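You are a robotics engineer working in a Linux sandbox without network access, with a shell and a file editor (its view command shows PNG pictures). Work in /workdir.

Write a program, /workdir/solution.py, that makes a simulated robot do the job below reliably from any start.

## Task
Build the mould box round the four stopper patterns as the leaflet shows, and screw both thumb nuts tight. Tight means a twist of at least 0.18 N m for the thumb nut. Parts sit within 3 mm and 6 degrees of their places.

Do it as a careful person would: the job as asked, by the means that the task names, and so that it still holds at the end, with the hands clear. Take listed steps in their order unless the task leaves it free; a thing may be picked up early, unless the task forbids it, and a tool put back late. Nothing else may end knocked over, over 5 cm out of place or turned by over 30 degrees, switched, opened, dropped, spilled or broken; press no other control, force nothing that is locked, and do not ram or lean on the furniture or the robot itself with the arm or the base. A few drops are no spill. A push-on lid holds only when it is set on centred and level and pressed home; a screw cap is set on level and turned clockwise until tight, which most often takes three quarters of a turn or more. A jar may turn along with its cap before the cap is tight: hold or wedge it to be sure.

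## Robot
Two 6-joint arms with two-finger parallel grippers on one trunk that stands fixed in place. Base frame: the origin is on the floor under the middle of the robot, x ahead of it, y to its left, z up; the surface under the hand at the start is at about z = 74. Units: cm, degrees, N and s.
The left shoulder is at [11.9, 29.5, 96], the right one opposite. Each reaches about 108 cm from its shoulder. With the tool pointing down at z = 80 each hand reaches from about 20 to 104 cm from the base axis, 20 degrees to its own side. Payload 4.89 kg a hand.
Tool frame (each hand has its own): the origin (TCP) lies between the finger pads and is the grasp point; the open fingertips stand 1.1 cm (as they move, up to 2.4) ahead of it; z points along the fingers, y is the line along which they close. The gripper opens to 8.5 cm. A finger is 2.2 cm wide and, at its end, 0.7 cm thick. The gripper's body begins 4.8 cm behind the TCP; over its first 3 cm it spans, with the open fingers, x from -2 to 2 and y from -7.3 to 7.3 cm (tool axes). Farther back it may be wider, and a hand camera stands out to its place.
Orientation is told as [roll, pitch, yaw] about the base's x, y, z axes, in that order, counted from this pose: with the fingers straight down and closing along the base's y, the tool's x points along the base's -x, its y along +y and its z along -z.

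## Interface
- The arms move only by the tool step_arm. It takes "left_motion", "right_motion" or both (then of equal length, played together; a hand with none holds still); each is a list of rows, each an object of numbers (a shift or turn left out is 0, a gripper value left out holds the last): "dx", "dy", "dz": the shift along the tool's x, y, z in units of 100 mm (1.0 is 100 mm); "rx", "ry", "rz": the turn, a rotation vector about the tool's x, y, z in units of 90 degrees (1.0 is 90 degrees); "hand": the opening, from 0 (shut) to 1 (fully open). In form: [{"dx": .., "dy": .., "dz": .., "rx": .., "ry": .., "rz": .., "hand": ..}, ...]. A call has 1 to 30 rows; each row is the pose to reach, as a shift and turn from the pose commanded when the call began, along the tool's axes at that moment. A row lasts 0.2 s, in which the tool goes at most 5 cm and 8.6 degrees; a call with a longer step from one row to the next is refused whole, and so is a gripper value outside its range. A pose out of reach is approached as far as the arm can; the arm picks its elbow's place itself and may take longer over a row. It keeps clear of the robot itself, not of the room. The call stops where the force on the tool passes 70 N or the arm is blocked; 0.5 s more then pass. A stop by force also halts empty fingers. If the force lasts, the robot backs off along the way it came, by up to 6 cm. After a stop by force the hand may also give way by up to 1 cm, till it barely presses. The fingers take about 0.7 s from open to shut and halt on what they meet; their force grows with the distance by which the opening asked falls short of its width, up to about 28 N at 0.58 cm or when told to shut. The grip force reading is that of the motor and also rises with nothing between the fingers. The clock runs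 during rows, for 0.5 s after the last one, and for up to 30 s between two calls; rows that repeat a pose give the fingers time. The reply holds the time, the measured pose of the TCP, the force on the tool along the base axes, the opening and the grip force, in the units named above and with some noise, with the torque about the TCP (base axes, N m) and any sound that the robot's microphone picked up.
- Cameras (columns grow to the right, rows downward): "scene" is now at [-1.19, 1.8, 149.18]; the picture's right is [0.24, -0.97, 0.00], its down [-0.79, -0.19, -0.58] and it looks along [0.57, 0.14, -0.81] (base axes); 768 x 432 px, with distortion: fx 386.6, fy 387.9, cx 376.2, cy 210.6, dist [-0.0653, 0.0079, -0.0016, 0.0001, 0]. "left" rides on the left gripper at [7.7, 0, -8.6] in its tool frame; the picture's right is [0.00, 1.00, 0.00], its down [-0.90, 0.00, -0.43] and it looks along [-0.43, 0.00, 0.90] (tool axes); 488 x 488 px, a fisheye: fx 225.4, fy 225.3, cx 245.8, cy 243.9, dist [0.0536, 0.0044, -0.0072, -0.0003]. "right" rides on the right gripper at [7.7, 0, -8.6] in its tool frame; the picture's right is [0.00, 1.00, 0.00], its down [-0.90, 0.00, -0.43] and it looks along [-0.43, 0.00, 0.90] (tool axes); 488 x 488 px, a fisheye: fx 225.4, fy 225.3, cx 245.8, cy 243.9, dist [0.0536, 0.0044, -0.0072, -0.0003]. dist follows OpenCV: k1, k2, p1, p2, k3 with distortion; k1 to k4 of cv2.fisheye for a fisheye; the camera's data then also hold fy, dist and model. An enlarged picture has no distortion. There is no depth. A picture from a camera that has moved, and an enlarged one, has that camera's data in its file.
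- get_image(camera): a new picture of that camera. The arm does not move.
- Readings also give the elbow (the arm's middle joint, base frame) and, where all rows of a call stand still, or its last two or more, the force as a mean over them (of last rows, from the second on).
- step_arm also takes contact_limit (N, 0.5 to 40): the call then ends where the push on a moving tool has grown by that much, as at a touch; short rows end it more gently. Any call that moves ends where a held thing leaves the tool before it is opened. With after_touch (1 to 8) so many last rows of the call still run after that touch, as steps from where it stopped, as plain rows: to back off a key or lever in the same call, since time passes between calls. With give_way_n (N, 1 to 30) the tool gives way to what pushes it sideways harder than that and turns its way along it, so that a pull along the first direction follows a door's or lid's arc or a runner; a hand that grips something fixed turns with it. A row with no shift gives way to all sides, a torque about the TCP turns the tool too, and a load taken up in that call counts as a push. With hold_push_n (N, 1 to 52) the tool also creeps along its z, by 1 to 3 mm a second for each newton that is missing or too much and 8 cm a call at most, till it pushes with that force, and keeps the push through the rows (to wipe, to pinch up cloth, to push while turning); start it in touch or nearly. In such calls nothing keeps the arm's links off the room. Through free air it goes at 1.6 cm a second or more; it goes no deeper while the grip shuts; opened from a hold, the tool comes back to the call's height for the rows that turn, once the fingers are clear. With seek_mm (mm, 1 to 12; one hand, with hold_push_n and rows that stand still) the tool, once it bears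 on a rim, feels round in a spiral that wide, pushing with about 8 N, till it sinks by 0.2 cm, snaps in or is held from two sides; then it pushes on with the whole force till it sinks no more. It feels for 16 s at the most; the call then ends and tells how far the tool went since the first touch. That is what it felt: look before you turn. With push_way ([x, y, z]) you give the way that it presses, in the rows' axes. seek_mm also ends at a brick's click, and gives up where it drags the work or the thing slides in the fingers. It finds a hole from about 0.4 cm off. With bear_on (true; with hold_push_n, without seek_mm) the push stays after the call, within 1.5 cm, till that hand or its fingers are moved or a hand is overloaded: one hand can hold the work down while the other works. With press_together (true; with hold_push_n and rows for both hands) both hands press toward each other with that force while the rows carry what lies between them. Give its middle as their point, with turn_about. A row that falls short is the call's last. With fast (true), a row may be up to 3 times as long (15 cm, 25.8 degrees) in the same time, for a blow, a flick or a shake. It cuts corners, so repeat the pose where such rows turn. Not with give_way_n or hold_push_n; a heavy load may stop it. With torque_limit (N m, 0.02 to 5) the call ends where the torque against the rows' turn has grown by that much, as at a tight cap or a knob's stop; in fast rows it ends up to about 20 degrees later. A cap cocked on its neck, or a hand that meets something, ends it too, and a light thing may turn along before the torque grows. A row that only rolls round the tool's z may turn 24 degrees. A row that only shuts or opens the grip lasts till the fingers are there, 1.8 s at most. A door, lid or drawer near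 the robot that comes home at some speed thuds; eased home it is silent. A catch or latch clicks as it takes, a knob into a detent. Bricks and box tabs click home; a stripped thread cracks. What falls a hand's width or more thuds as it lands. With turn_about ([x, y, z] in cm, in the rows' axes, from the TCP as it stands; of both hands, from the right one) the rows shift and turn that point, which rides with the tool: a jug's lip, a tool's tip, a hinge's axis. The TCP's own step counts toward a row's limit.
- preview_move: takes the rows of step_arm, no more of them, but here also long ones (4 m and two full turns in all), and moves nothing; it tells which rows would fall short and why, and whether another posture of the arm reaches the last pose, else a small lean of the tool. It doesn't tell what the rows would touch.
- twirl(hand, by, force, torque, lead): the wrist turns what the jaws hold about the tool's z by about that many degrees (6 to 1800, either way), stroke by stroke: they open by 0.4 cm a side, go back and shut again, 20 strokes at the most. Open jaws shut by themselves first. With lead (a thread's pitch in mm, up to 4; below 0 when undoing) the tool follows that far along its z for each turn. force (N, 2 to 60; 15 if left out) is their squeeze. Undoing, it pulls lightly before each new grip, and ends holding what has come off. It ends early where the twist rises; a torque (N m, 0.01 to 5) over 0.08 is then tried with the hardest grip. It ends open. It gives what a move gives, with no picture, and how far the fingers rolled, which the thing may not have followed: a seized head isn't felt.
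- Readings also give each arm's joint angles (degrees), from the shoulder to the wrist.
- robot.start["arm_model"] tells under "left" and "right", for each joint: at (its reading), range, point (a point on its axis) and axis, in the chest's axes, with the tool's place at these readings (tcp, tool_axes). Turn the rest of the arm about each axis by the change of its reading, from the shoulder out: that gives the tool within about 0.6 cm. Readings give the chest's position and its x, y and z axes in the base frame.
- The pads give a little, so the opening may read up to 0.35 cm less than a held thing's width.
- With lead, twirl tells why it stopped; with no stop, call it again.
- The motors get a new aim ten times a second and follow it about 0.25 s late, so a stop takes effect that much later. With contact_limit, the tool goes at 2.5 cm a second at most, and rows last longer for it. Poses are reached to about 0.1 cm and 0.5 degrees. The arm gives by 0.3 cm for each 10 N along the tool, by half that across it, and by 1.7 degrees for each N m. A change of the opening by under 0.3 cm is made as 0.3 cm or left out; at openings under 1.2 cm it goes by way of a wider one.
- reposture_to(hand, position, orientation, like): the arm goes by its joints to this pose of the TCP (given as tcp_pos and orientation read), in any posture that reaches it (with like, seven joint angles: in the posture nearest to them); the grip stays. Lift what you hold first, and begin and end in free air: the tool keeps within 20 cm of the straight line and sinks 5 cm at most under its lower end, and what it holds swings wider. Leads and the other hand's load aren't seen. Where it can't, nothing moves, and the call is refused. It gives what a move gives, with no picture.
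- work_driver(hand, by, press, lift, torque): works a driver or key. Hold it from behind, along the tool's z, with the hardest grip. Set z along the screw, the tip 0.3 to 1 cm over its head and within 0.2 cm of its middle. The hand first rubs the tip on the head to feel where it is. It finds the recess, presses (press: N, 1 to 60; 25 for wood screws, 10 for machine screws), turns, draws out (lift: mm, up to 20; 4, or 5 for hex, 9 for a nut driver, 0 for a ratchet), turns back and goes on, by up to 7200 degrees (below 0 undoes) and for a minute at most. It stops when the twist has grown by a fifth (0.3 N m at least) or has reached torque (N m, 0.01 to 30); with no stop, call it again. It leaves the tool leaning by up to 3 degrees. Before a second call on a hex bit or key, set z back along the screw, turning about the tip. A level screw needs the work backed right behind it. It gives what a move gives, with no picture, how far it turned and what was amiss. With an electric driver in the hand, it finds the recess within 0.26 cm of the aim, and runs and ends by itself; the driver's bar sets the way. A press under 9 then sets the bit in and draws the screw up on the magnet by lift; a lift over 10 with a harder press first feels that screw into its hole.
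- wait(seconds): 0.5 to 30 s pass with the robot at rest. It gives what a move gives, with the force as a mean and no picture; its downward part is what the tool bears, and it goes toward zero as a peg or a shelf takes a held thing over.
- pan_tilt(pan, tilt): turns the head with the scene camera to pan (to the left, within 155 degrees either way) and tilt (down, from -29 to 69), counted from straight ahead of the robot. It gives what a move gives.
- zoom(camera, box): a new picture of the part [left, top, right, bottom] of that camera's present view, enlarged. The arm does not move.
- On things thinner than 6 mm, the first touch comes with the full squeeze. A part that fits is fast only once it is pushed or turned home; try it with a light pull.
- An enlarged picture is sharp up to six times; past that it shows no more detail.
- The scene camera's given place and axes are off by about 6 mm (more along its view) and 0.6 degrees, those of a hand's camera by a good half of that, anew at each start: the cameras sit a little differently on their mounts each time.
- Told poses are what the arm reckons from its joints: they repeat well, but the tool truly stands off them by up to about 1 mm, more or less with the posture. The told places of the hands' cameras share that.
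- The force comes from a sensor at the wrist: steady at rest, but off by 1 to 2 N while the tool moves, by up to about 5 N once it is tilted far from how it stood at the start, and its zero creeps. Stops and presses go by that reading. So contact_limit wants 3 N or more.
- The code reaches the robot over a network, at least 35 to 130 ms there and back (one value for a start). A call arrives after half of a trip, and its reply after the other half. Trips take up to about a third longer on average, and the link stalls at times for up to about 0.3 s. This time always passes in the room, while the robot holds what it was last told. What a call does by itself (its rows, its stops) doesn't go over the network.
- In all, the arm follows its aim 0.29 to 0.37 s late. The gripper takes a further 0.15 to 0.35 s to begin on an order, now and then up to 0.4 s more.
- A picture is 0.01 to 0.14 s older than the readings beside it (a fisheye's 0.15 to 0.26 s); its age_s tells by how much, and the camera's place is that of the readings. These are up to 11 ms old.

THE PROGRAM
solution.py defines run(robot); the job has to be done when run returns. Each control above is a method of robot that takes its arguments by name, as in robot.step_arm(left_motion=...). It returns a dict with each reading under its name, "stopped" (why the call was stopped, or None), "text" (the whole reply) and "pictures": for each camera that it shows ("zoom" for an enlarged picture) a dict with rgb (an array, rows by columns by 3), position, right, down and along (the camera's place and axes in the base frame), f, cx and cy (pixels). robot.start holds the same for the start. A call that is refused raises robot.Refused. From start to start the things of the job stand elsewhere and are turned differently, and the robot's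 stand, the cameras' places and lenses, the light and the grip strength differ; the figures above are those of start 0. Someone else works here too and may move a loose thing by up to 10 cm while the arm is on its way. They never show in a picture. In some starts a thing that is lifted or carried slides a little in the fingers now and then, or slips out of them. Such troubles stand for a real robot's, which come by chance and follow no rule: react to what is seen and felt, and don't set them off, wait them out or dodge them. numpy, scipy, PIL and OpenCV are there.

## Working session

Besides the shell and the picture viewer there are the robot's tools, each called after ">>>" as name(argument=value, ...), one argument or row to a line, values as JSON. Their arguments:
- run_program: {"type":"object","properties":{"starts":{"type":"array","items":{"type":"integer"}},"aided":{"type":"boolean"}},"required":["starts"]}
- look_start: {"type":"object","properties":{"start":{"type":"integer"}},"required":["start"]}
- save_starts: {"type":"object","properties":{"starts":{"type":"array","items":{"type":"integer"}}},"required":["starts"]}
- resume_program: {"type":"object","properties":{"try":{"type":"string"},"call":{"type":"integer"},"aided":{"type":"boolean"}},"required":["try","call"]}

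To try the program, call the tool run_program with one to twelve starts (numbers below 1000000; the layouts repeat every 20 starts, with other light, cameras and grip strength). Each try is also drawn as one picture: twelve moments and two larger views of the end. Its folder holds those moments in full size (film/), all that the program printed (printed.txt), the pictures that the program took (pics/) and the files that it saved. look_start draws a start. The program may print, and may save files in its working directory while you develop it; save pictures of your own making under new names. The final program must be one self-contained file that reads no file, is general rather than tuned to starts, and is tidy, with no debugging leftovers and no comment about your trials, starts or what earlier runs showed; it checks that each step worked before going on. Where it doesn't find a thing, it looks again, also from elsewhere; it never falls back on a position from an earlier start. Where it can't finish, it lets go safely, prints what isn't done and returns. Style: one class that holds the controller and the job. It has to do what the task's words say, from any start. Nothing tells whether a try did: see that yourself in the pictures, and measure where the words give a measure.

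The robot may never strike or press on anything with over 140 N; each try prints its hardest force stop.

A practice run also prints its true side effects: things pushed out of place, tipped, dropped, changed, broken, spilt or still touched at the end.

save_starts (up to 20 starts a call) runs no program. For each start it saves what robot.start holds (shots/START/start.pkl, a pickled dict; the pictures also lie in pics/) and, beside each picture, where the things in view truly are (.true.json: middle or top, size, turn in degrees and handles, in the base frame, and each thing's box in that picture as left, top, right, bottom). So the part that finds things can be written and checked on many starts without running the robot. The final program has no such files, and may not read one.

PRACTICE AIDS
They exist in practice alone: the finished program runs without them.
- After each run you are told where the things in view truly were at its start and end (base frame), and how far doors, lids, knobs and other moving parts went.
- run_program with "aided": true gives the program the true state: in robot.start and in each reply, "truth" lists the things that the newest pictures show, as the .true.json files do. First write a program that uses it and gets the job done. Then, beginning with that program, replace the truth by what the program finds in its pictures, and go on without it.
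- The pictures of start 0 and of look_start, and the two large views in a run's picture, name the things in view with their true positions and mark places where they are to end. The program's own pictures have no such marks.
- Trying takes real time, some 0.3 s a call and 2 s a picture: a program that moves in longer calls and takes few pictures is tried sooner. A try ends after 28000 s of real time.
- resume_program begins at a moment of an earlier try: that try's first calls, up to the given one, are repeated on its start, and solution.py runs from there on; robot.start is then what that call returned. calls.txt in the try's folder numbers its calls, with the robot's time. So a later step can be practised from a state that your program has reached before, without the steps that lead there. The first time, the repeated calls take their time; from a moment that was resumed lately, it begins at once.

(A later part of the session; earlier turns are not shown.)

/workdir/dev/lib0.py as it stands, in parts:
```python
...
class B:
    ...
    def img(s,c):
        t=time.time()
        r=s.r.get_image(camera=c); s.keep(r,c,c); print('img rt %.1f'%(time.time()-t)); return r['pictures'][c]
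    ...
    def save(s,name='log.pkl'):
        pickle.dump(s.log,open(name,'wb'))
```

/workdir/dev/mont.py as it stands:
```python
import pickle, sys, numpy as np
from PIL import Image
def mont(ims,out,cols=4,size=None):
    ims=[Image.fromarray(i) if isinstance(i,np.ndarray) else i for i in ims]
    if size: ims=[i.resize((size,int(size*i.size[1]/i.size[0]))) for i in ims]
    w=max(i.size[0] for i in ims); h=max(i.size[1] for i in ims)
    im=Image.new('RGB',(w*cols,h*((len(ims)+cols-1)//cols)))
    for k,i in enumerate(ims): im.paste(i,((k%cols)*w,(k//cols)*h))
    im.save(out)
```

View /workdir/view/a.png

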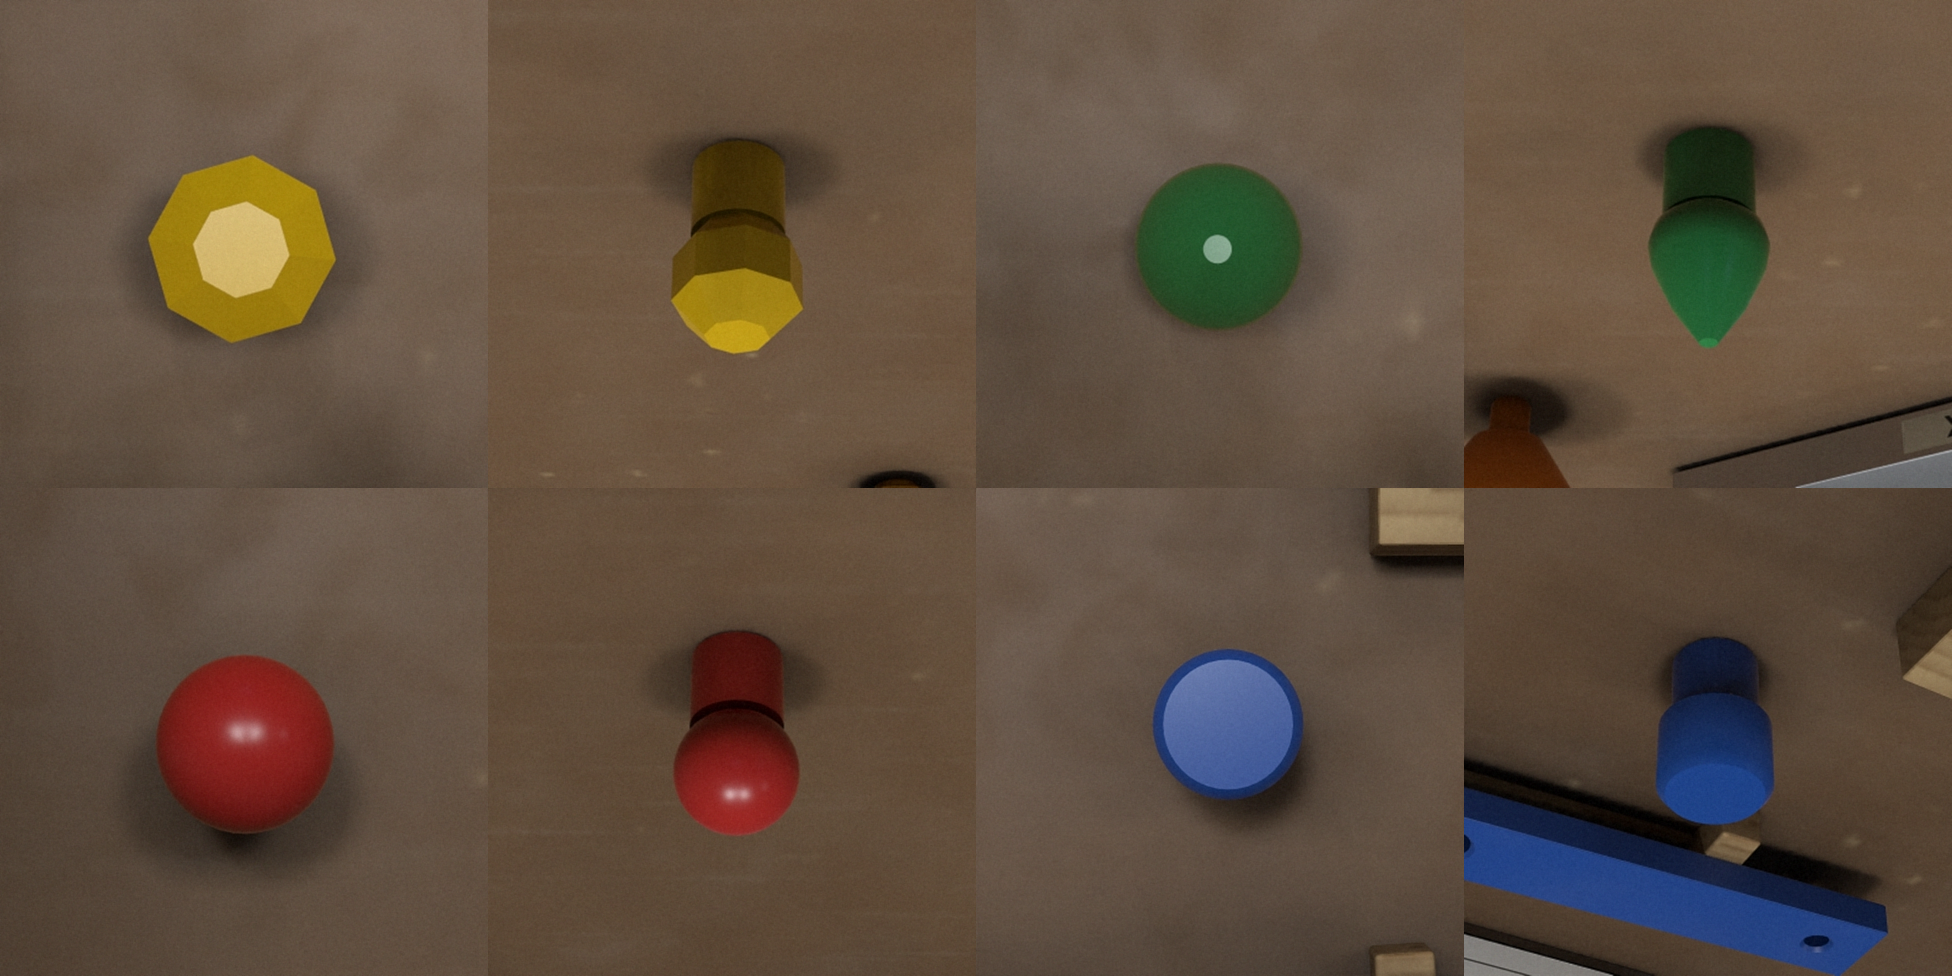

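View /workdir/view/b.png

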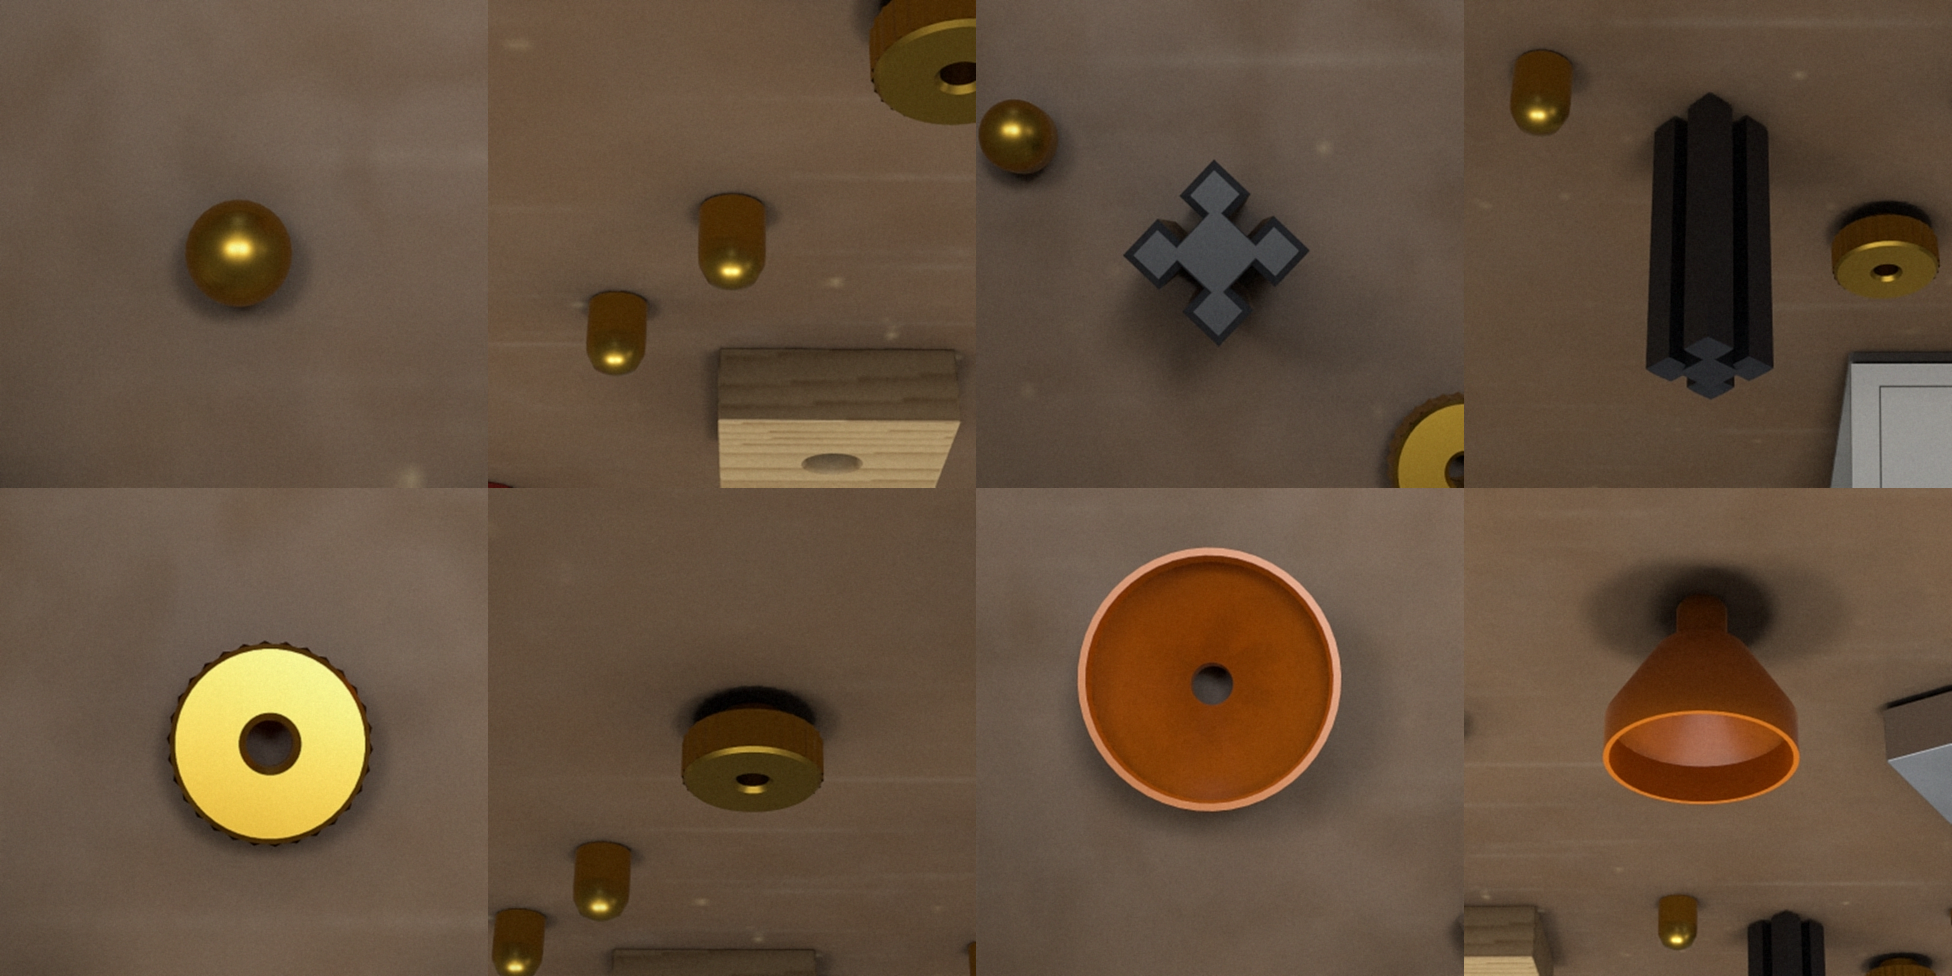

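View /workdir/view/c.png

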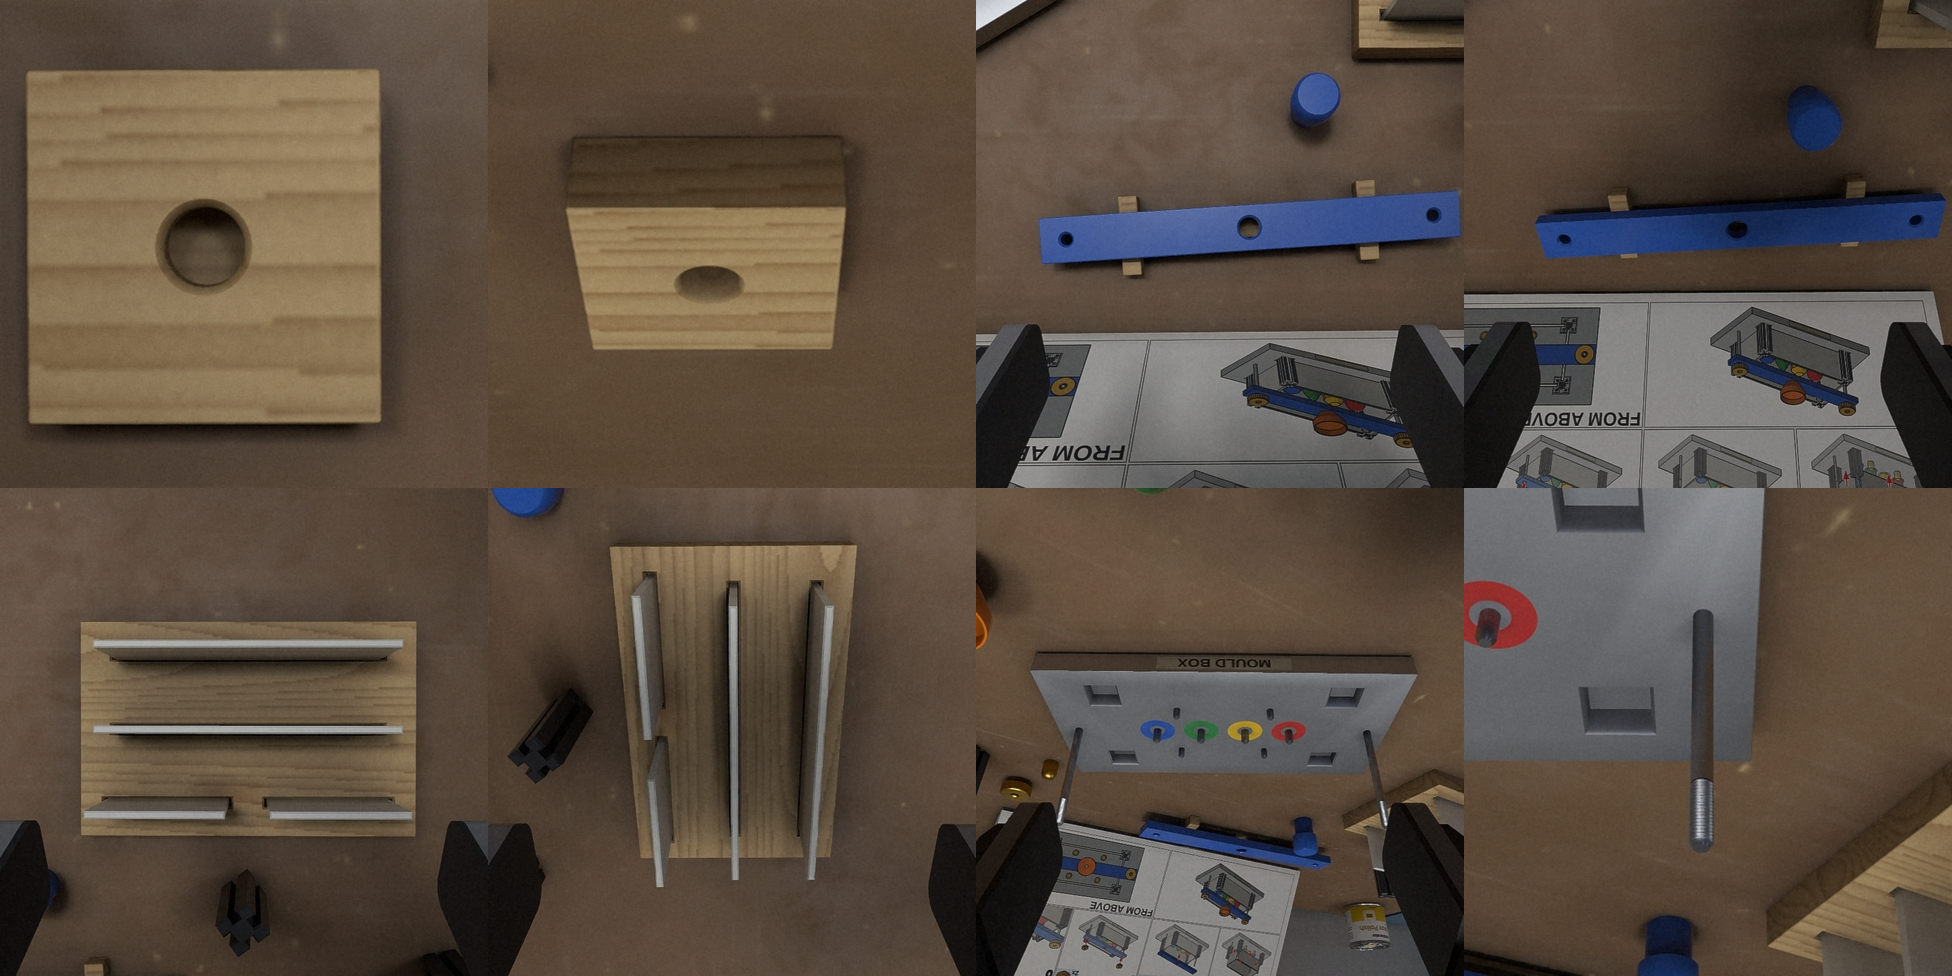

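```bash
cd /workdir; cat > dev/cal0.py <<'EOF'
import pickle, numpy as np, cv2, sys
from scipy.spatial.transform import Rotation as Rot
from scipy.optimize import least_squares
from scipy.ndimage import map_coordinates, gaussian_filter
sys.path.insert(0,'dev')
from mont import mont
def cam(pic,d):
    M=np.array([pic['right'],pic['down'],pic['along']]); u,_,vt=np.linalg.svd(M); M=u@vt
    c=pic['position']+M.T@d[:3]
    return c,Rot.from_rotvec(d[3:6],degrees=True).as_matrix()@M
def proj(pic,d,P,off=0):
    c,M=cam(pic,d); q=(P-c)@M.T
    return np.stack([pic['f']*q[...,0]/q[...,2]+pic['cx']+off,pic['f']*q[...,1]/q[...,2]+pic['cy']+off],-1)
names=['pitch','rr','L','W','px','py','ph','top']
G0=np.array([3.4,1.3,12.8,6.8,8.5,4.2,1.15,75.6])
def model(g):
    pitch,rr,L,W,px,py,ph,top=g
    P=[];T=[];K=[]
    a=np.linspace(0,2*np.pi,36,endpoint=False)
    for i in range(4):
        P.append(np.c_[(i-1.5)*pitch+rr*np.cos(a),rr*np.sin(a)]);T.append(np.c_[-np.sin(a),np.cos(a)]);K+=[0]*36
    def rect(cx,cy,hx,hy,n,k):
        s=np.linspace(-.85,.85,n)
        for (ax,ay,tx,ty) in [(0,-1,1,0),(1,0,0,1),(0,1,-1,0),(-1,0,0,-1)]:
            P.append(np.c_[cx+hx*(ax+s*tx),cy+hy*(ay+s*ty)]);T.append(np.tile([tx,ty],(n,1)));K.extend([k]*n)
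    rect(0,0,L,W,24,1)
    for sx in(-1,1):
        for sy in(-1,1): rect(sx*px,sy*py,ph,ph,5,2)
    P=np.vstack(P);T=np.vstack(T).astype(float)
    return np.c_[P,np.full(len(P),top)],np.c_[T,np.zeros(len(T))],np.array(K)
def world(P,b):
    return P@Rot.from_euler('z',b[2],degrees=True).as_matrix().T+[b[0],b[1],0]
def search(img,uv,n,r):
    s=np.arange(-r,r+.01,.25)
    X=uv[:,None,:]+s[None,:,None]*n[:,None,:]
    v=np.stack([map_coordinates(img[...,k],[X[...,1],X[...,0]],order=3,mode='nearest') for k in range(img.shape[2])],-1)
    g=np.linalg.norm(np.gradient(v,axis=1),axis=-1)*4
    i=np.clip(g.argmax(1),1,len(s)-2); a=np.arange(len(uv))
    y0,y1,y2=g[a,i-1],g[a,i],g[a,i+1]
    t=s[i]+.25*np.clip(.5*(y0-y2)/(y0-2*y1+y2-1e-9),-1,1)
    ok=(uv>r+2).all(1)&(uv<485-r).all(1)&(y1>4)&(np.abs(t)<r-.3)
    return uv+t[:,None]*n,ok
if __name__=='__main__':
    V=[(0,l['pic']) for l in pickle.load(open('runs/003_start0/log.pkl','rb'))]+[(1,l['pic']) for l in pickle.load(open('runs/004_start0/log.pkl','rb')) if l['tag']=='base']
    imgs=[gaussian_filter(p['rgb'].astype(float),(.7,.7,0)) for _,p in V]
    x=np.r_[np.zeros(12),51.1,14.5,-59,G0,0]
    for it,r in enumerate([14,10,7,4,3,2,2]):
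        P,T,K=model(x[15:23]); obs=[]
        for (h,p),im in zip(V,imgs):
            d=x[6*h:6*h+6]
            uv=proj(p,d,world(P,x[12:15]),x[23]); t=proj(p,d,world(P+.01*T,x[12:15]),x[23])-uv; t/=np.linalg.norm(t,axis=1)[:,None]
            n=np.c_[t[:,1],-t[:,0]]
            q,ok=search(im,uv,n,r*max(1,p['f']/700))
            if it<3: ok&=K<2
            obs.append((q,n,ok))
        def res(x,parts=False):
            P,T,K=model(x[15:23]); Pw=world(P,x[12:15]); out=[]
            for (h,p),(q,n,ok) in zip(V,obs):
                out.append((((proj(p,x[6*h:6*h+6],Pw,x[23])-q)*n).sum(1))[ok])
            if parts: return out
            return np.concatenate(out+[(x[15:23]-G0)*.5,x[23:]*.1])
        s=least_squares(res,x,loss='cauchy',f_scale=max(.4,r/5)); x=s.x
    np.set_printoptions(precision=3,suppress=True)
    print(x[:6],x[6:12],x[12:15],dict(zip(names,x[15:23].round(3))),x[23])
    print([round(float(np.median(np.abs(o))),2) for o in res(x,True)])
    # per view base pose
    P,T,K=model(x[15:23])
    for (h,p),(q,n,ok) in zip(V,obs):
        f=lambda b:(((proj(p,x[6*h:6*h+6],world(P,b[:3]),x[23])-q)*n).sum(1))[ok]
        s=least_squares(f,x[12:15],loss='cauchy',f_scale=.4); print(h,p['f'],s.x-x[12:15],np.median(np.abs(s.fun)).round(2))
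    np.save('dev/cal0.npy',x)
EOF
python3 dev/cal0.py
cat > dev/e3.py <<'EOF'
def run(robot):
    b=B(robot); h='right'
    def show(tag):
        r=b.last; z=robot.get_image(camera=h)['pictures'][h] if tag.endswith('*') else None
        print(tag,r['time'],r[h+'_tcp_pos'],r[h+'_orientation'],r[h+'_ft_force'],r.get(h+'_mean force'),'' if z is None else (z['position'],z['along']))
    def rows(*rs,**kw):
        b.last=robot.step_arm(right_motion=list(rs),**kw)
    show('start')
    rows(dict(dz=.4),dict(dz=.8),dict(dz=1.2),dict(dz=1.6),dict(dz=2.0)); show('down20*')
    for i in range(3): b.last=robot.wait(seconds=1); show('wait*')
    for i in range(4): rows(dict()); show('zero')
    for i in range(4): rows(dict(dx=.002)); show('x+.02')
    for i in range(4): rows(dict(dy=.005)); show('y+.05')
    for i in range(4): rows(dict(dz=.05)); show('z+.5')
    for i in range(4): rows(*[dict(dz=-.01*k) for k in range(1,6)]); show('z-.5 slow')
    for i in range(4): rows(*[dict(dz=.01*k) for k in range(1,6)],contact_limit=5); show('z+.5 lim')
    for i in range(4): rows(dict(rz=.002)); show('rz.18')
    for i in range(3): rows(*[dict()]*8); show('zero8')
    for i in range(2):
        rows(dict(dx=.3),dict(dx=.6)); show('x6'); rows(dict(dx=-.3),dict(dx=-.6)); show('x-6')
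    for w in (.5,.3,.15,0,0.3,1): rows(dict(hand=w)); print(w,b.last[h+'_gripper_width'],b.last[h+'_gripper_force'],b.last['time']); robot.get_image(camera=h)
EOF
cat dev/lib0.py dev/e3.py > solution.py
```

```text
[ 0.142 -0.177  0.346  0.204  0.268 -0.037] [-0.165  0.122  0.259  0.055  0.06   0.084] [ 51.093  14.504 -59.402] {'pitch': np.float64(3.391), 'rr': np.float64(1.338), 'L': np.float64(12.714), 'W': np.float64(6.746), 'px': np.float64(8.466), 'py': np.float64(4.183), 'ph': np.float64(1.148), 'top': np.float64(75.749)} -0.5055200998264208
[0.12, 0.17, 0.19, 0.15, 0.27, 0.85, 0.15, 0.08, 0.14, 0.27, 0.21, 0.33, 0.2, 0.06, 0.18, 0.37, 0.24, 0.66, 0.18, 0.76, 0.9, 0.25, 0.15]
0 431.5 [-0.006 -0.     0.006] 0.13
0 965.4 [ 0.004 -0.006 -0.007] 0.12
0 431.8 [-0.017 -0.007 -0.038] 0.12
0 965.4 [-0.007  0.002 -0.026] 0.07
0 431.5 [0.01  0.025 0.003] 0.14
0 965.4 [ 0.016  0.035 -0.019] 0.09
0 431.5 [-0.005  0.007 -0.001] 0.13
0 965.4 [-0.001 -0.001 -0.001] 0.09
0 431.5 [-0.013 -0.002  0.064] 0.17
0 965.4 [ 0.006 -0.012  0.033] 0.2
0 431.5 [0.015 0.003 0.046] 0.13
0 965.4 [ 0.015 -0.008  0.056] 0.19
0 431.5 [0.019 0.007 0.02 ] 0.13
0 965.4 [0.003 0.001 0.013] 0.07
0 430.9 [-0.009 -0.019 -0.022] 0.11
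0 965.4 [-0.008 -0.017 -0.026] 0.07
0 432.0 [-0.029  0.005 -0.039] 0.12
0 965.4 [-0.031 -0.001 -0.044] 0.1
1 458.9 [0.001 0.015 0.015] 0.15
1 458.9 [0.093 0.047 0.067] 0.13
1 458.6 [-0.029  0.113  0.109] 0.13
1 458.6 [0.028 0.009 0.002] 0.09
1 458.6 [-0.012 -0.006  0.114] 0.17
```

>>> run_program(
  starts=[0],
)

```text
start 0: the program ran to its end; ended at 58 s after 55 calls; force stops 0; side effects: none; picture: runs/005_start0/film.png
truly, at the start (base frame, cm): mould box base middle [51.1, 14.5, 78.8], turned -59.0 degrees; ball stopper pattern middle [77.2, -24.7, 76.2], turned 127.0 degrees; faceted stopper pattern middle [35.1, -18.2, 76.2], turned -7.0 degrees; pointed stopper pattern middle [35.0, 1.4, 76.5], turned 45.0 degrees; drum stopper pattern middle [64.5, 33.5, 76.0], turned -28.0 degrees; locating dome middle [59.2, -16.6, 74.9], turned -88.0 degrees; locating dome middle [66.5, 4.7, 74.9], turned 164.0 degrees; locating dome middle [65.7, -5.9, 74.9], turned 92.0 degrees; locating dome middle [63.6, -19.4, 74.9], turned -20.0 degrees; corner post middle [69.5, 58.6, 77.5], turned 11.0 degrees; corner post middle [93.3, 48.5, 77.5], turned 37.0 degrees; corner post middle [67.9, -1.9, 77.5], turned -134.0 degrees; corner post middle [64.8, 46.2, 77.5], turned 126.0 degrees; long wall middle [50.2, 46.4, 77.5], turned -90.0 degrees; long wall middle [54.6, 46.4, 77.5], turned -90.0 degrees; short wall middle [59.0, 51.2, 77.5], turned -90.0 degrees
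truly, at the end (base frame, cm): mould box base middle [51.1, 14.5, 78.8], turned -59.0 degrees; ball stopper pattern middle [77.2, -24.7, 76.2], turned 127.0 degrees; faceted stopper pattern middle [35.1, -18.2, 76.2], turned -7.0 degrees; pointed stopper pattern middle [35.0, 1.4, 76.5], turned 45.0 degrees; drum stopper pattern middle [64.5, 33.5, 76.0], turned -28.0 degrees; locating dome middle [59.2, -16.6, 74.9], turned -88.0 degrees; locating dome middle [66.5, 4.7, 74.9], turned 164.0 degrees; locating dome middle [65.7, -5.9, 74.9], turned 92.0 degrees; locating dome middle [63.6, -19.4, 74.9], turned -20.0 degrees; corner post middle [69.5, 58.6, 77.5], turned 11.0 degrees; corner post middle [93.3, 48.5, 77.5], turned 37.0 degrees; corner post middle [67.9, -1.9, 77.5], turned -134.0 degrees; corner post middle [64.8, 46.2, 77.5], turned 126.0 degrees; long wall middle [50.2, 46.4, 77.5], turned -90.0 degrees; long wall middle [54.6, 46.4, 77.5], turned -90.0 degrees; short wall middle [59.0, 51.2, 77.5], turned -90.0 degrees
, -0.02, -0.31] 
zero 10.0 [55.49, -7.72, 87.77] [0.0, 0.0, 0.1] [0.3, 0.2, -0.2] [0.27, -0.03, -0.28] 
x+.02 10.9 [55.49, -7.72, 87.77] [0.0, 0.0, 0.1] [0.1, -0.1, -0.2] None 
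x+.02 11.7 [55.49, -7.72, 87.77] [0.0, 0.0, 0.1] [0.4, 0.1, -0.1] None 
x+.02 12.6 [55.39, -7.73, 87.78] [0.0, 0.0, 0.1] [0.7, -0.3, -0.7] None 
x+.02 13.5 [55.39, -7.74, 87.78] [0.0, 0.0, 0.1] [0.5, -0.1, -0.7] None 
y+.05 14.4 [55.39, -7.74, 87.78] [0.0, 0.0, 0.1] [0.9, -0.2, -0.8] None 
y+.05 15.2 [55.34, -7.63, 87.77] [0.0, 0.0, 0.1] [0.8, 0.8, -0.7] None 
y+.05 16.1 [55.34, -7.63, 87.77] [0.0, 0.0, 0.1] [1.1, 0.5, -1.0] None 
y+.05 17.0 [55.41, -7.54, 87.78] [0.0, 0.0, 0.1] [0.6, 0.0, -0.7] None 
z+.5 17.9 [55.43, -7.52, 87.28] [0.0, 0.0, 0.1] [0.2, 0.2, 0.1] None 
z+.5 18.8 [55.42, -7.53, 86.76] [0.0, 0.0, 0.1] [0.6, 0.7, -0.5] None 
z+.5 19.6 [55.4, -7.54, 86.21] [0.0, 0.0, 0.1] [0.3, 0.5, -0.8] None 
z+.5 20.5 [55.39, -7.54, 85.81] [0.0, 0.0, 0.1] [0.8, -0.1, 0.0] None 
z-.5 slow 22.2 [55.38, -7.52, 86.28] [0.0, 0.0, 0.1] [-0.1, -0.5, -1.0] None 
z-.5 slow 23.9 [55.39, -7.53, 86.81] [0.0, 0.0, 0.1] [1.0, 0.3, -0.3] None 
z-.5 slow 25.5 [55.38, -7.53, 87.25] [0.0, 0.0, 0.1] [0.0, 0.1, -0.2] None 
z-.5 slow 27.2 [55.36, -7.52, 87.78] [0.0, 0.0, 0.1] [0.2, -1.2, -0.1] None 
z+.5 lim 28.9 [55.39, -7.51, 87.3] [0.0, 0.0, 0.1] [0.0, 0.1, 0.0] None 
z+.5 lim 30.6 [55.39, -7.5, 86.76] [0.0, 0.0, 0.1] [-0.4, 0.0, -1.0] None 
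z+.5 lim 32.2 [55.36, -7.51, 86.26] [0.0, 0.0, 0.1] [-0.3, -0.4, -0.5] None 
z+.5 lim 33.9 [55.4, -7.59, 85.76] [0.0, 0.0, 0.1] [0.2, 0.4, -0.2] None 
rz.18 34.8 [55.4, -7.6, 85.77] [0.0, 0.0, 0.1] [0.2, 0.2, -0.5] None 
rz.18 35.6 [55.4, -7.59, 85.77] [0.0, 0.0, -0.4] [0.9, 0.4, 0.0] None 
rz.18 36.6 [55.4, -7.59, 85.77] [0.0, 0.0, -0.4] [0.7, 0.4, -0.1] None 
rz.18 37.4 [55.4, -7.59, 85.77] [0.0, 0.0, -0.4] [0.8, 0.5, 0.1] None 
zero8 39.7 [55.4, -7.59, 85.77] [0.0, 0.0, -0.4] [0.6, 0.6, 0.1] [0.63, 0.45, -0.04] 
zero8 42.0 [55.4, -7.6, 85.77] [0.0, 0.0, -0.4] [0.6, 0.4, 0.0] [0.63, 0.43, -0.04] 
zero8 44.3 [55.4, -7.6, 85.77] [0.0, 0.0, -0.4] [0.6, 0.3, -0.2] [0.61, 0.44, -0.05] 
x6 45.4 [49.41, -7.53, 85.77] [0.0, -0.1, -0.4] [0.2, -0.3, 0.0] None 
x-6 46.4 [55.42, -7.55, 85.77] [0.0, 0.1, -0.3] [0.5, -0.2, 0.4] None 
x6 47.5 [49.38, -7.52, 85.78] [0.0, -0.1, -0.4] [0.0, -0.4, -0.4] None 
x-6 48.6 [55.38, -7.52, 85.78] [0.0, 0.1, -0.3] [0.0, 0.2, 0.0] None 
0.5 4.2 0.1 50.7
0.3 2.52 0.1 52.0
0.15 1.32 0.1 53.4
0 0.0 21.8 54.7
0.3 2.6 0.1 56.2
1 8.53 0.0 58.1
```

```bash
cd /workdir; head -30 runs/005_start0/printed.txt
```

```text
start 0.0 [55.47, -7.76, 107.75] [0.0, 0.0, 0.1] [0.0, 0.0, 0.0] None 
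down20* 1.7 [55.47, -7.72, 87.75] [0.0, 0.1, 0.1] [0.2, -0.1, -0.4] None (array([47.8 , -7.74, 96.3 ]), array([ 0.4303,  0.0013, -0.9026]))
wait* 3.2 [55.49, -7.72, 87.77] [0.0, 0.0, 0.1] [0.0, -0.1, -0.3] [0.26, -0.04, -0.27] (array([47.79, -7.75, 96.32]), array([ 0.4314,  0.0017, -0.9021]))
wait* 4.8 [55.49, -7.72, 87.77] [0.0, 0.0, 0.1] [0.3, -0.1, -0.2] [0.26, -0.06, -0.29] (array([47.79, -7.75, 96.32]), array([ 0.4314,  0.0017, -0.9021]))
wait* 6.5 [55.49, -7.72, 87.77] [0.0, 0.0, 0.1] [0.1, -0.3, -0.2] [0.25, -0.06, -0.31] (array([47.79, -7.75, 96.32]), array([ 0.4314,  0.0017, -0.9021]))
zero 7.4 [55.49, -7.72, 87.77] [0.0, 0.0, 0.1] [0.4, 0.0, -0.2] [0.24, -0.02, -0.32] 
zero 8.2 [55.49, -7.72, 87.77] [0.0, 0.0, 0.1] [0.3, 0.1, -0.4] [0.23, -0.08, -0.31] 
zero 9.1 [55.49, -7.72, 87.77] [0.0, 0.0, 0.1] [0.5, 0.0, -0.3] [0.25, -0.02, -0.31] 
zero 10.0 [55.49, -7.72, 87.77] [0.0, 0.0, 0.1] [0.3, 0.2, -0.2] [0.27, -0.03, -0.28] 
x+.02 10.9 [55.49, -7.72, 87.77] [0.0, 0.0, 0.1] [0.1, -0.1, -0.2] None 
x+.02 11.7 [55.49, -7.72, 87.77] [0.0, 0.0, 0.1] [0.4, 0.1, -0.1] None 
x+.02 12.6 [55.39, -7.73, 87.78] [0.0, 0.0, 0.1] [0.7, -0.3, -0.7] None 
x+.02 13.5 [55.39, -7.74, 87.78] [0.0, 0.0, 0.1] [0.5, -0.1, -0.7] None 
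y+.05 14.4 [55.39, -7.74, 87.78] [0.0, 0.0, 0.1] [0.9, -0.2, -0.8] None 
y+.05 15.2 [55.34, -7.63, 87.77] [0.0, 0.0, 0.1] [0.8, 0.8, -0.7] None 
y+.05 16.1 [55.34, -7.63, 87.77] [0.0, 0.0, 0.1] [1.1, 0.5, -1.0] None 
y+.05 17.0 [55.41, -7.54, 87.78] [0.0, 0.0, 0.1] [0.6, 0.0, -0.7] None 
z+.5 17.9 [55.43, -7.52, 87.28] [0.0, 0.0, 0.1] [0.2, 0.2, 0.1] None 
z+.5 18.8 [55.42, -7.53, 86.76] [0.0, 0.0, 0.1] [0.6, 0.7, -0.5] None 
z+.5 19.6 [55.4, -7.54, 86.21] [0.0, 0.0, 0.1] [0.3, 0.5, -0.8] None 
z+.5 20.5 [55.39, -7.54, 85.81] [0.0, 0.0, 0.1] [0.8, -0.1, 0.0] None 
z-.5 slow 22.2 [55.38, -7.52, 86.28] [0.0, 0.0, 0.1] [-0.1, -0.5, -1.0] None 
z-.5 slow 23.9 [55.39, -7.53, 86.81] [0.0, 0.0, 0.1] [1.0, 0.3, -0.3] None 
z-.5 slow 25.5 [55.38, -7.53, 87.25] [0.0, 0.0, 0.1] [0.0, 0.1, -0.2] None 
z-.5 slow 27.2 [55.36, -7.52, 87.78] [0.0, 0.0, 0.1] [0.2, -1.2, -0.1] None 
z+.5 lim 28.9 [55.39, -7.51, 87.3] [0.0, 0.0, 0.1] [0.0, 0.1, 0.0] None 
z+.5 lim 30.6 [55.39, -7.5, 86.76] [0.0, 0.0, 0.1] [-0.4, 0.0, -1.0] None 
z+.5 lim 32.2 [55.36, -7.51, 86.26] [0.0, 0.0, 0.1] [-0.3, -0.4, -0.5] None 
z+.5 lim 33.9 [55.4, -7.59, 85.76] [0.0, 0.0, 0.1] [0.2, 0.4, -0.2] None 
rz.18 34.8 [55.4, -7.6, 85.77] [0.0, 0.0, 0.1] [0.2, 0.2, -0.5] None 
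```

```bash
cd /workdir
cat > dev/lib0.py <<'EOF'
import numpy as np, time, pickle, cv2
from scipy.spatial.transform import Rotation as Rot
R0 = np.diag([-1.,1.,-1.])
def rpy(r,p,y): return Rot.from_euler('xyz',[r,p,y],degrees=True).as_matrix()@R0
def down(yaw, tilt=0):
    return Rot.from_euler('z',yaw,degrees=True).as_matrix()@Rot.from_euler('y',-tilt,degrees=True).as_matrix()@R0
class B:
    def __init__(s, robot):
        s.r=robot; s.last=robot.start; s.n=0; s.log=[]; s.f=open('log.txt','w')
        s.cmd={h:s.pose(h) for h in('left','right')}
    def p(s,*a): print(*a,file=s.f,flush=True)
    def pose(s,h):
        return np.array(s.last[h+'_tcp_pos'],float), rpy(*s.last[h+'_orientation'])
    def move(s,h,p,R=None,hand=None,step=4.0,**kw):
        if R is None: R=s.cmd[h][1]
        for it in range(9):
            p0,Ra=s.cmd[h]
            d=Ra.T@(np.array(p,float)-p0); w=Rot.from_matrix(Ra.T@R).as_rotvec(degrees=True)
            n=int(max(1,np.ceil(np.linalg.norm(d)/step),np.ceil(np.linalg.norm(w)/8)))
            rows=[]
            for i in range(1,min(n,28)+1):
                a=i/n
                row=dict(dx=d[0]*a/10,dy=d[1]*a/10,dz=d[2]*a/10,rx=w[0]*a/90,ry=w[1]*a/90,rz=w[2]*a/90)
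                if hand is not None: row['hand']=hand
                rows.append(row)
            if n<=28: rows+= [rows[-1]]*2
            t=time.time()
            s.last=s.r.step_arm(**{h+'_motion':rows},**kw)
            s.cmd[h]=(p0+Ra@d*a,Ra@Rot.from_rotvec(w*a,degrees=True).as_matrix())
            p1,R1=s.pose(h)
            s.p('move',h,np.round(p,2),'err',np.round(p1-p,2),np.round(Rot.from_matrix(R1.T@R).as_rotvec(degrees=True),2),s.last['stopped'],s.last[h+'_ft_force'],s.last[h+'_gripper_width'],'rt %.1f'%(time.time()-t),s.last['time'])
            if s.last['stopped'] or np.linalg.norm(p1-s.cmd[h][0])>1: s.cmd[h]=s.pose(h); s.p(s.last['text'].split('time:')[0]); break
            if n<=28: break
        return s.last
    def grip(s,h,w):
        s.last=s.r.step_arm(**{h+'_motion':[dict(hand=w/8.5)]}); s.p('grip',w,s.last[h+'_gripper_width'],s.last[h+'_gripper_force'],s.last[h+'_ft_force'])
    def img(s,c,tag=''):
        r=s.r.get_image(camera=c); s.keep(r,c,c,tag); return r['pictures'][c]
    def keep(s,r,c,k,tag=''):
        s.log.append(dict(cam=c,tag=tag,pic=r['pictures'][k],read={k:v for k,v in s.last.items() if k not in('pictures','text')}))
    def cam(s,h):
        p,R=s.pose(h)
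        a=np.radians(25.54)
        C=np.array([[0,1,0],[-np.cos(a),0,-np.sin(a)],[-np.sin(a),0,np.cos(a)]])
        return p+R@[7.7,0,-8.6], C@R.T
    def zoom_at(s,h,P,half,tag=''):
        c,M=s.cam(h); k=s.r.start['pictures'][h] if h in s.r.start['pictures'] else dict(f=225.4,cx=245.8,cy=243.9)
        q=M@(np.array(P,float)-c); th=np.arctan2(np.hypot(q[0],q[1]),q[2]); th*=1+0.0536*th**2
        u=k['cx']+k['f']*th*q[0]/max(1e-9,np.hypot(q[0],q[1])); v=k['cy']+k['f']*th*q[1]/max(1e-9,np.hypot(q[0],q[1]))
        r=s.r.zoom(camera=h,box=[int(max(0,u-half)),int(max(0,v-half)),int(min(488,u+half)),int(min(488,v+half))])
        s.keep(r,h,'zoom',tag)
        return r['pictures']['zoom']
    def aim(s,h,P,dist,yaw,tilt=0,hand=None):
        R=down(yaw,tilt); a=np.radians(25.54)
        along=R@[-np.sin(a),0,np.cos(a)]
        p=np.array(P,float)-along*dist-R@[7.7,0,-8.6]
        s.move(h,p,R,hand)
    def save(s,name='log.pkl'):
        pickle.dump(s.log,open(name,'wb'))
EOF
cat > dev/e4.py <<'EOF'
def run(robot):
    b=B(robot); h='right'
    for w in (8.5,6,4.4,2.6,1.4,0.4):
        b.move(h,[45,-30,79],down(0),hand=w/8.5); b.grip(h,w)
        b.move(h,[45,-30,74.5],step=.1 ,contact_limit=4)
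        b.last=robot.wait(seconds=.5); b.p('TIP',w,b.last['right_tcp_pos'],b.last['right_ft_force'],b.last['right_gripper_width'])
        b.move(h,[45,-30,79])
        b.zoom_at(h,b.pose(h)[0],100,'finger')
    S=np.array([42,-5,108.])
    b.move(h,[45,-30,108]); b.move(h,S,down(0),hand=3/8.5)
    b.move('left',[42,45,108],down(0))
    b.aim('left',S+[0,0,9],40,-90,64.46)
    b.zoom_at('left',S+[0,0,9],85,'side')
    b.move(h,S,down(90)); b.zoom_at('left',S+[0,0,9],85,'back3')
    b.move(h,S,down(-90)); b.zoom_at('left',S+[0,0,9],85,'front3')
    b.move(h,S,down(90)); b.grip(h,1); b.zoom_at('left',S+[0,0,5],50,'back1')
    b.grip(h,5.5); b.zoom_at('left',S+[0,0,5],50,'back5.5')
    b.move(h,S,down(0)); b.zoom_at('left',S+[0,0,5],50,'side5.5')
    b.aim('left',S+[0,0,-1],24,-90,64.46)
    for name,P,z,w in [('facet',[35.1,-18.2],78.2,4),('point',[35,1.4],78.2,4),('ball',[77.2,-24.7],78.4,4),('dome',[59.2,-16.6],76.8,3),('nut',[52.5,-13.4],76.5,4),('post',[67.9,-1.9],81.5,3.4),('funnel',[47.8,-4.9],80.3,6)]:
        yaw={'facet':15.5,'post':46}.get(name,0)
        b.move(h,[P[0],P[1],95],down(yaw),hand=w/8.5); b.move(h,[P[0],P[1],z+6]); b.move(h,[P[0],P[1],z],step=.5,contact_limit=5)
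        b.zoom_at(h,[P[0],P[1],z-2],60,name+' pre')
        b.grip(h,0); b.move(h,[P[0],P[1],95]); b.move(h,S,down(90))
        b.zoom_at(h,S-[0,0,2.5],60,name+' held')
        b.zoom_at('left',S-[0,0,2.5],41,name+' side')
        b.move(h,S-[0,0,1],down(90,60)); b.zoom_at('left',S+[0,3,-2.5],41,name+' under')
        b.move(h,S,down(90)); b.move(h,[P[0],P[1],95],down(yaw)); b.move(h,[P[0],P[1],z+.5]); b.move(h,[P[0],P[1],z],step=.1,contact_limit=5)
        b.grip(h,w); b.move(h,[P[0],P[1],95])
    b.save()
EOF
cat dev/lib0.py dev/e4.py > solution.py
```

```text
(no output)
```

>>> run_program(
  starts=[0],
)

```text
start 0: the program ran to its end; ended at 322 s after 175 calls; force stops 0; side effects: none; picture: runs/006_start0/film.png
truly, at the start (base frame, cm): mould box base middle [51.1, 14.5, 78.8], turned -59.0 degrees; ball stopper pattern middle [77.2, -24.7, 76.2], turned 127.0 degrees; faceted stopper pattern middle [35.1, -18.2, 76.2], turned -7.0 degrees; pointed stopper pattern middle [35.0, 1.4, 76.5], turned 45.0 degrees; drum stopper pattern middle [64.5, 33.5, 76.0], turned -28.0 degrees; locating dome middle [59.2, -16.6, 74.9], turned -88.0 degrees; locating dome middle [66.5, 4.7, 74.9], turned 164.0 degrees; locating dome middle [65.7, -5.9, 74.9], turned 92.0 degrees; locating dome middle [63.6, -19.4, 74.9], turned -20.0 degrees; corner post middle [69.5, 58.6, 77.5], turned 11.0 degrees; corner post middle [93.3, 48.5, 77.5], turned 37.0 degrees; corner post middle [67.9, -1.9, 77.5], turned -134.0 degrees; corner post middle [64.8, 46.2, 77.5], turned 126.0 degrees; long wall middle [50.2, 46.4, 77.5], turned -90.0 degrees; long wall middle [54.6, 46.4, 77.5], turned -90.0 degrees; short wall middle [59.0, 51.2, 77.5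], turned -90.0 degrees
truly, at the end (base frame, cm): mould box base middle [51.1, 14.5, 78.8], turned -59.0 degrees; ball stopper pattern middle [77.3, -24.7, 76.2], turned 127.0 degrees; faceted stopper pattern middle [35.0, -18.1, 76.2], turned -7.0 degrees; pointed stopper pattern middle [34.9, 1.5, 76.5], turned 44.0 degrees; drum stopper pattern middle [64.5, 33.5, 76.0], turned -28.0 degrees; locating dome middle [59.2, -16.6, 74.9], turned -87.0 degrees; locating dome middle [66.5, 4.7, 74.9], turned 164.0 degrees; locating dome middle [65.7, -5.9, 74.9], turned 92.0 degrees; locating dome middle [63.6, -19.4, 74.9], turned -20.0 degrees; corner post middle [69.5, 58.6, 77.5], turned 11.0 degrees; corner post middle [93.3, 48.5, 77.5], turned 37.0 degrees; corner post middle [67.9, -1.9, 77.5], turned -134.0 degrees; corner post middle [64.8, 46.2, 77.5], turned 126.0 degrees; long wall middle [50.2, 46.4, 77.5], turned -90.0 degrees; long wall middle [54.6, 46.4, 77.5], turned -90.0 degrees; short wall middle [59.0, 51.2, 77.5], turned -90.0 degrees
```

```bash
cd /workdir; grep -v "None" runs/006_start0/log.txt | cut -c1-260 | head -70; python3 - <<'EOF'
import sys; sys.path.insert(0,'dev')
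from mont import *
L=pickle.load(open('runs/006_start0/log.pkl','rb'))
print([(i,l['tag']) for i,l in enumerate(L)])
mont([L[i]['pic']['rgb'] for i in [3,5,6,7,8,9,10,11]],'view/a.png')
mont([L[i]['pic']['rgb'] for i in range(13,len(L)) if i%4],'view/b.png',cols=6,size=330)
EOF
```

```text
grip 8.5 8.53 0.1 [-1.2, -0.2, -0.4]
move right [ 45.  -30.   74.5] err [ 0.03 -0.02  0.57] [0.  0.  0.1] stopped in row 14 (right hand): the force on the tool changed by as much as was asked; the commanded pose now lies on the row's line, as far along as the tool got [0.0, 0.4, 0.1] 8.53 rt 1.8 

TIP 8.5 [45.03, -30.02, 75.07] [0.3, 0.5, 0.2] 8.53
grip 6 6.05 0.1 [0.5, -0.1, -0.3]
move right [ 45.  -30.   74.5] err [-0.01  0.01  1.37] [0.  0.  0.1] stopped in row 7 (right hand): the force on the tool changed by as much as was asked; the commanded pose now lies on the row's line, as far along as the tool got [0.4, -0.3, -0.5] 6.05 rt 1.2

TIP 6 [44.99, -29.99, 75.87] [0.1, -0.2, -0.4] 6.05
grip 4.4 4.43 0.1 [-0.5, 0.5, -0.7]
move right [ 45.  -30.   74.5] err [ 0.03 -0.02  1.69] [0.  0.  0.1] stopped in row 2 (right hand): the force on the tool changed by as much as was asked; the commanded pose now lies on the row's line, as far along as the tool got [0.2, 0.3, -1.2] 4.43 rt 0.8 

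TIP 4.4 [45.03, -30.02, 76.19] [0.2, 0.1, -1.3] 4.43
grip 2.6 2.65 0.0 [0.7, 0.1, -0.2]
move right [ 45.  -30.   74.5] err [-0.02  0.06  1.88] [ 0.   0.  -0.4] stopped in row 28 (right hand): the force on the tool changed by as much as was asked; the commanded pose now lies on the row's line, as far along as the tool got [-0.2, 0.2, 0.2] 2.65 rt 

TIP 2.6 [44.99, -29.94, 76.38] [-0.3, 0.2, 0.2] 2.65
grip 1.4 1.45 0.0 [-0.4, 0.1, -0.6]
move right [ 45.  -30.   74.5] err [-0.03 -0.04  1.92] [0.  0.  0.1] stopped in row 28 (right hand): the force on the tool changed by as much as was asked; the commanded pose now lies on the row's line, as far along as the tool got [0.2, 0.2, 0.0] 1.45 rt 2.5 

TIP 1.4 [44.97, -30.04, 76.42] [0.6, 0.2, 0.4] 1.45
grip 0.4 0.48 0.1 [0.3, -0.2, -0.6]
move right [ 45.  -30.   74.5] err [ 0.02 -0.03  1.94] [0.  0.  0.1] stopped in row 28 (right hand): the force on the tool changed by as much as was asked; the commanded pose now lies on the row's line, as far along as the tool got [0.7, 0.5, 0.0] 0.48 rt 2.8 

TIP 0.4 [45.03, -30.03, 76.44] [0.4, 0.7, -0.5] 0.48
grip 1 0.92 0.0 [0.3, -0.5, -0.6]
grip 5.5 5.48 0.0 [0.3, -0.4, -0.4]
grip 0 2.6 27.9 [0.6, 0.0, -0.7]
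grip 4 3.99 0.0 [0.6, 0.3, -0.4]
grip 0 2.65 27.4 [0.3, 0.9, 1.1]
grip 4 4.07 0.0 [0.1, 0.1, 0.4]
grip 0 2.73 28.4 [-0.1, 1.0, 0.4]
grip 4 4.03 0.0 [-0.1, 0.2, 0.0]
grip 0 1.36 27.7 [0.8, 0.5, -0.2]
grip 3 3.0 0.1 [0.8, 1.0, -0.4]
grip 0 2.69 27.9 [-0.1, -0.2, 0.4]
grip 4 3.99 0.0 [0.3, 0.4, -0.4]
grip 0 1.99 27.7 [0.4, 0.0, 0.0]
grip 3.4 3.44 0.0 [0.6, 0.6, 0.4]
grip 0 0.57 26.1 [0.2, -0.1, -0.5]
grip 6 6.01 0.1 [-0.3, 0.5, 0.0]
[(0, 'finger'), (1, 'finger'), (2, 'finger'), (3, 'finger'), (4, 'finger'), (5, 'finger'), (6, 'side'), (7, 'back3'), (8, 'front3'), (9, 'back1'), (10, 'back5.5'), (11, 'side5.5'), (12, 'facet pre'), (13, 'facet held'), (14, 'facet side'), (15, 'facet under'), (16, 'point pre'), (17, 'point held'), (18, 'point side'), (19, 'point under'), (20, 'ball pre'), (21, 'ball held'), (22, 'ball side'), (23, 'ball under'), (24, 'dome pre'), (25, 'dome held'), (26, 'dome side'), (27, 'dome under'), (28, 'nut pre'), (29, 'nut held'), (30, 'nut side'), (31, 'nut under'), (32, 'post pre'), (33, 'post held'), (34, 'post side'), (35, 'post under'), (36, 'funnel pre'), (37, 'funnel held'), (38, 'funnel side'), (39, 'funnel under')]
```

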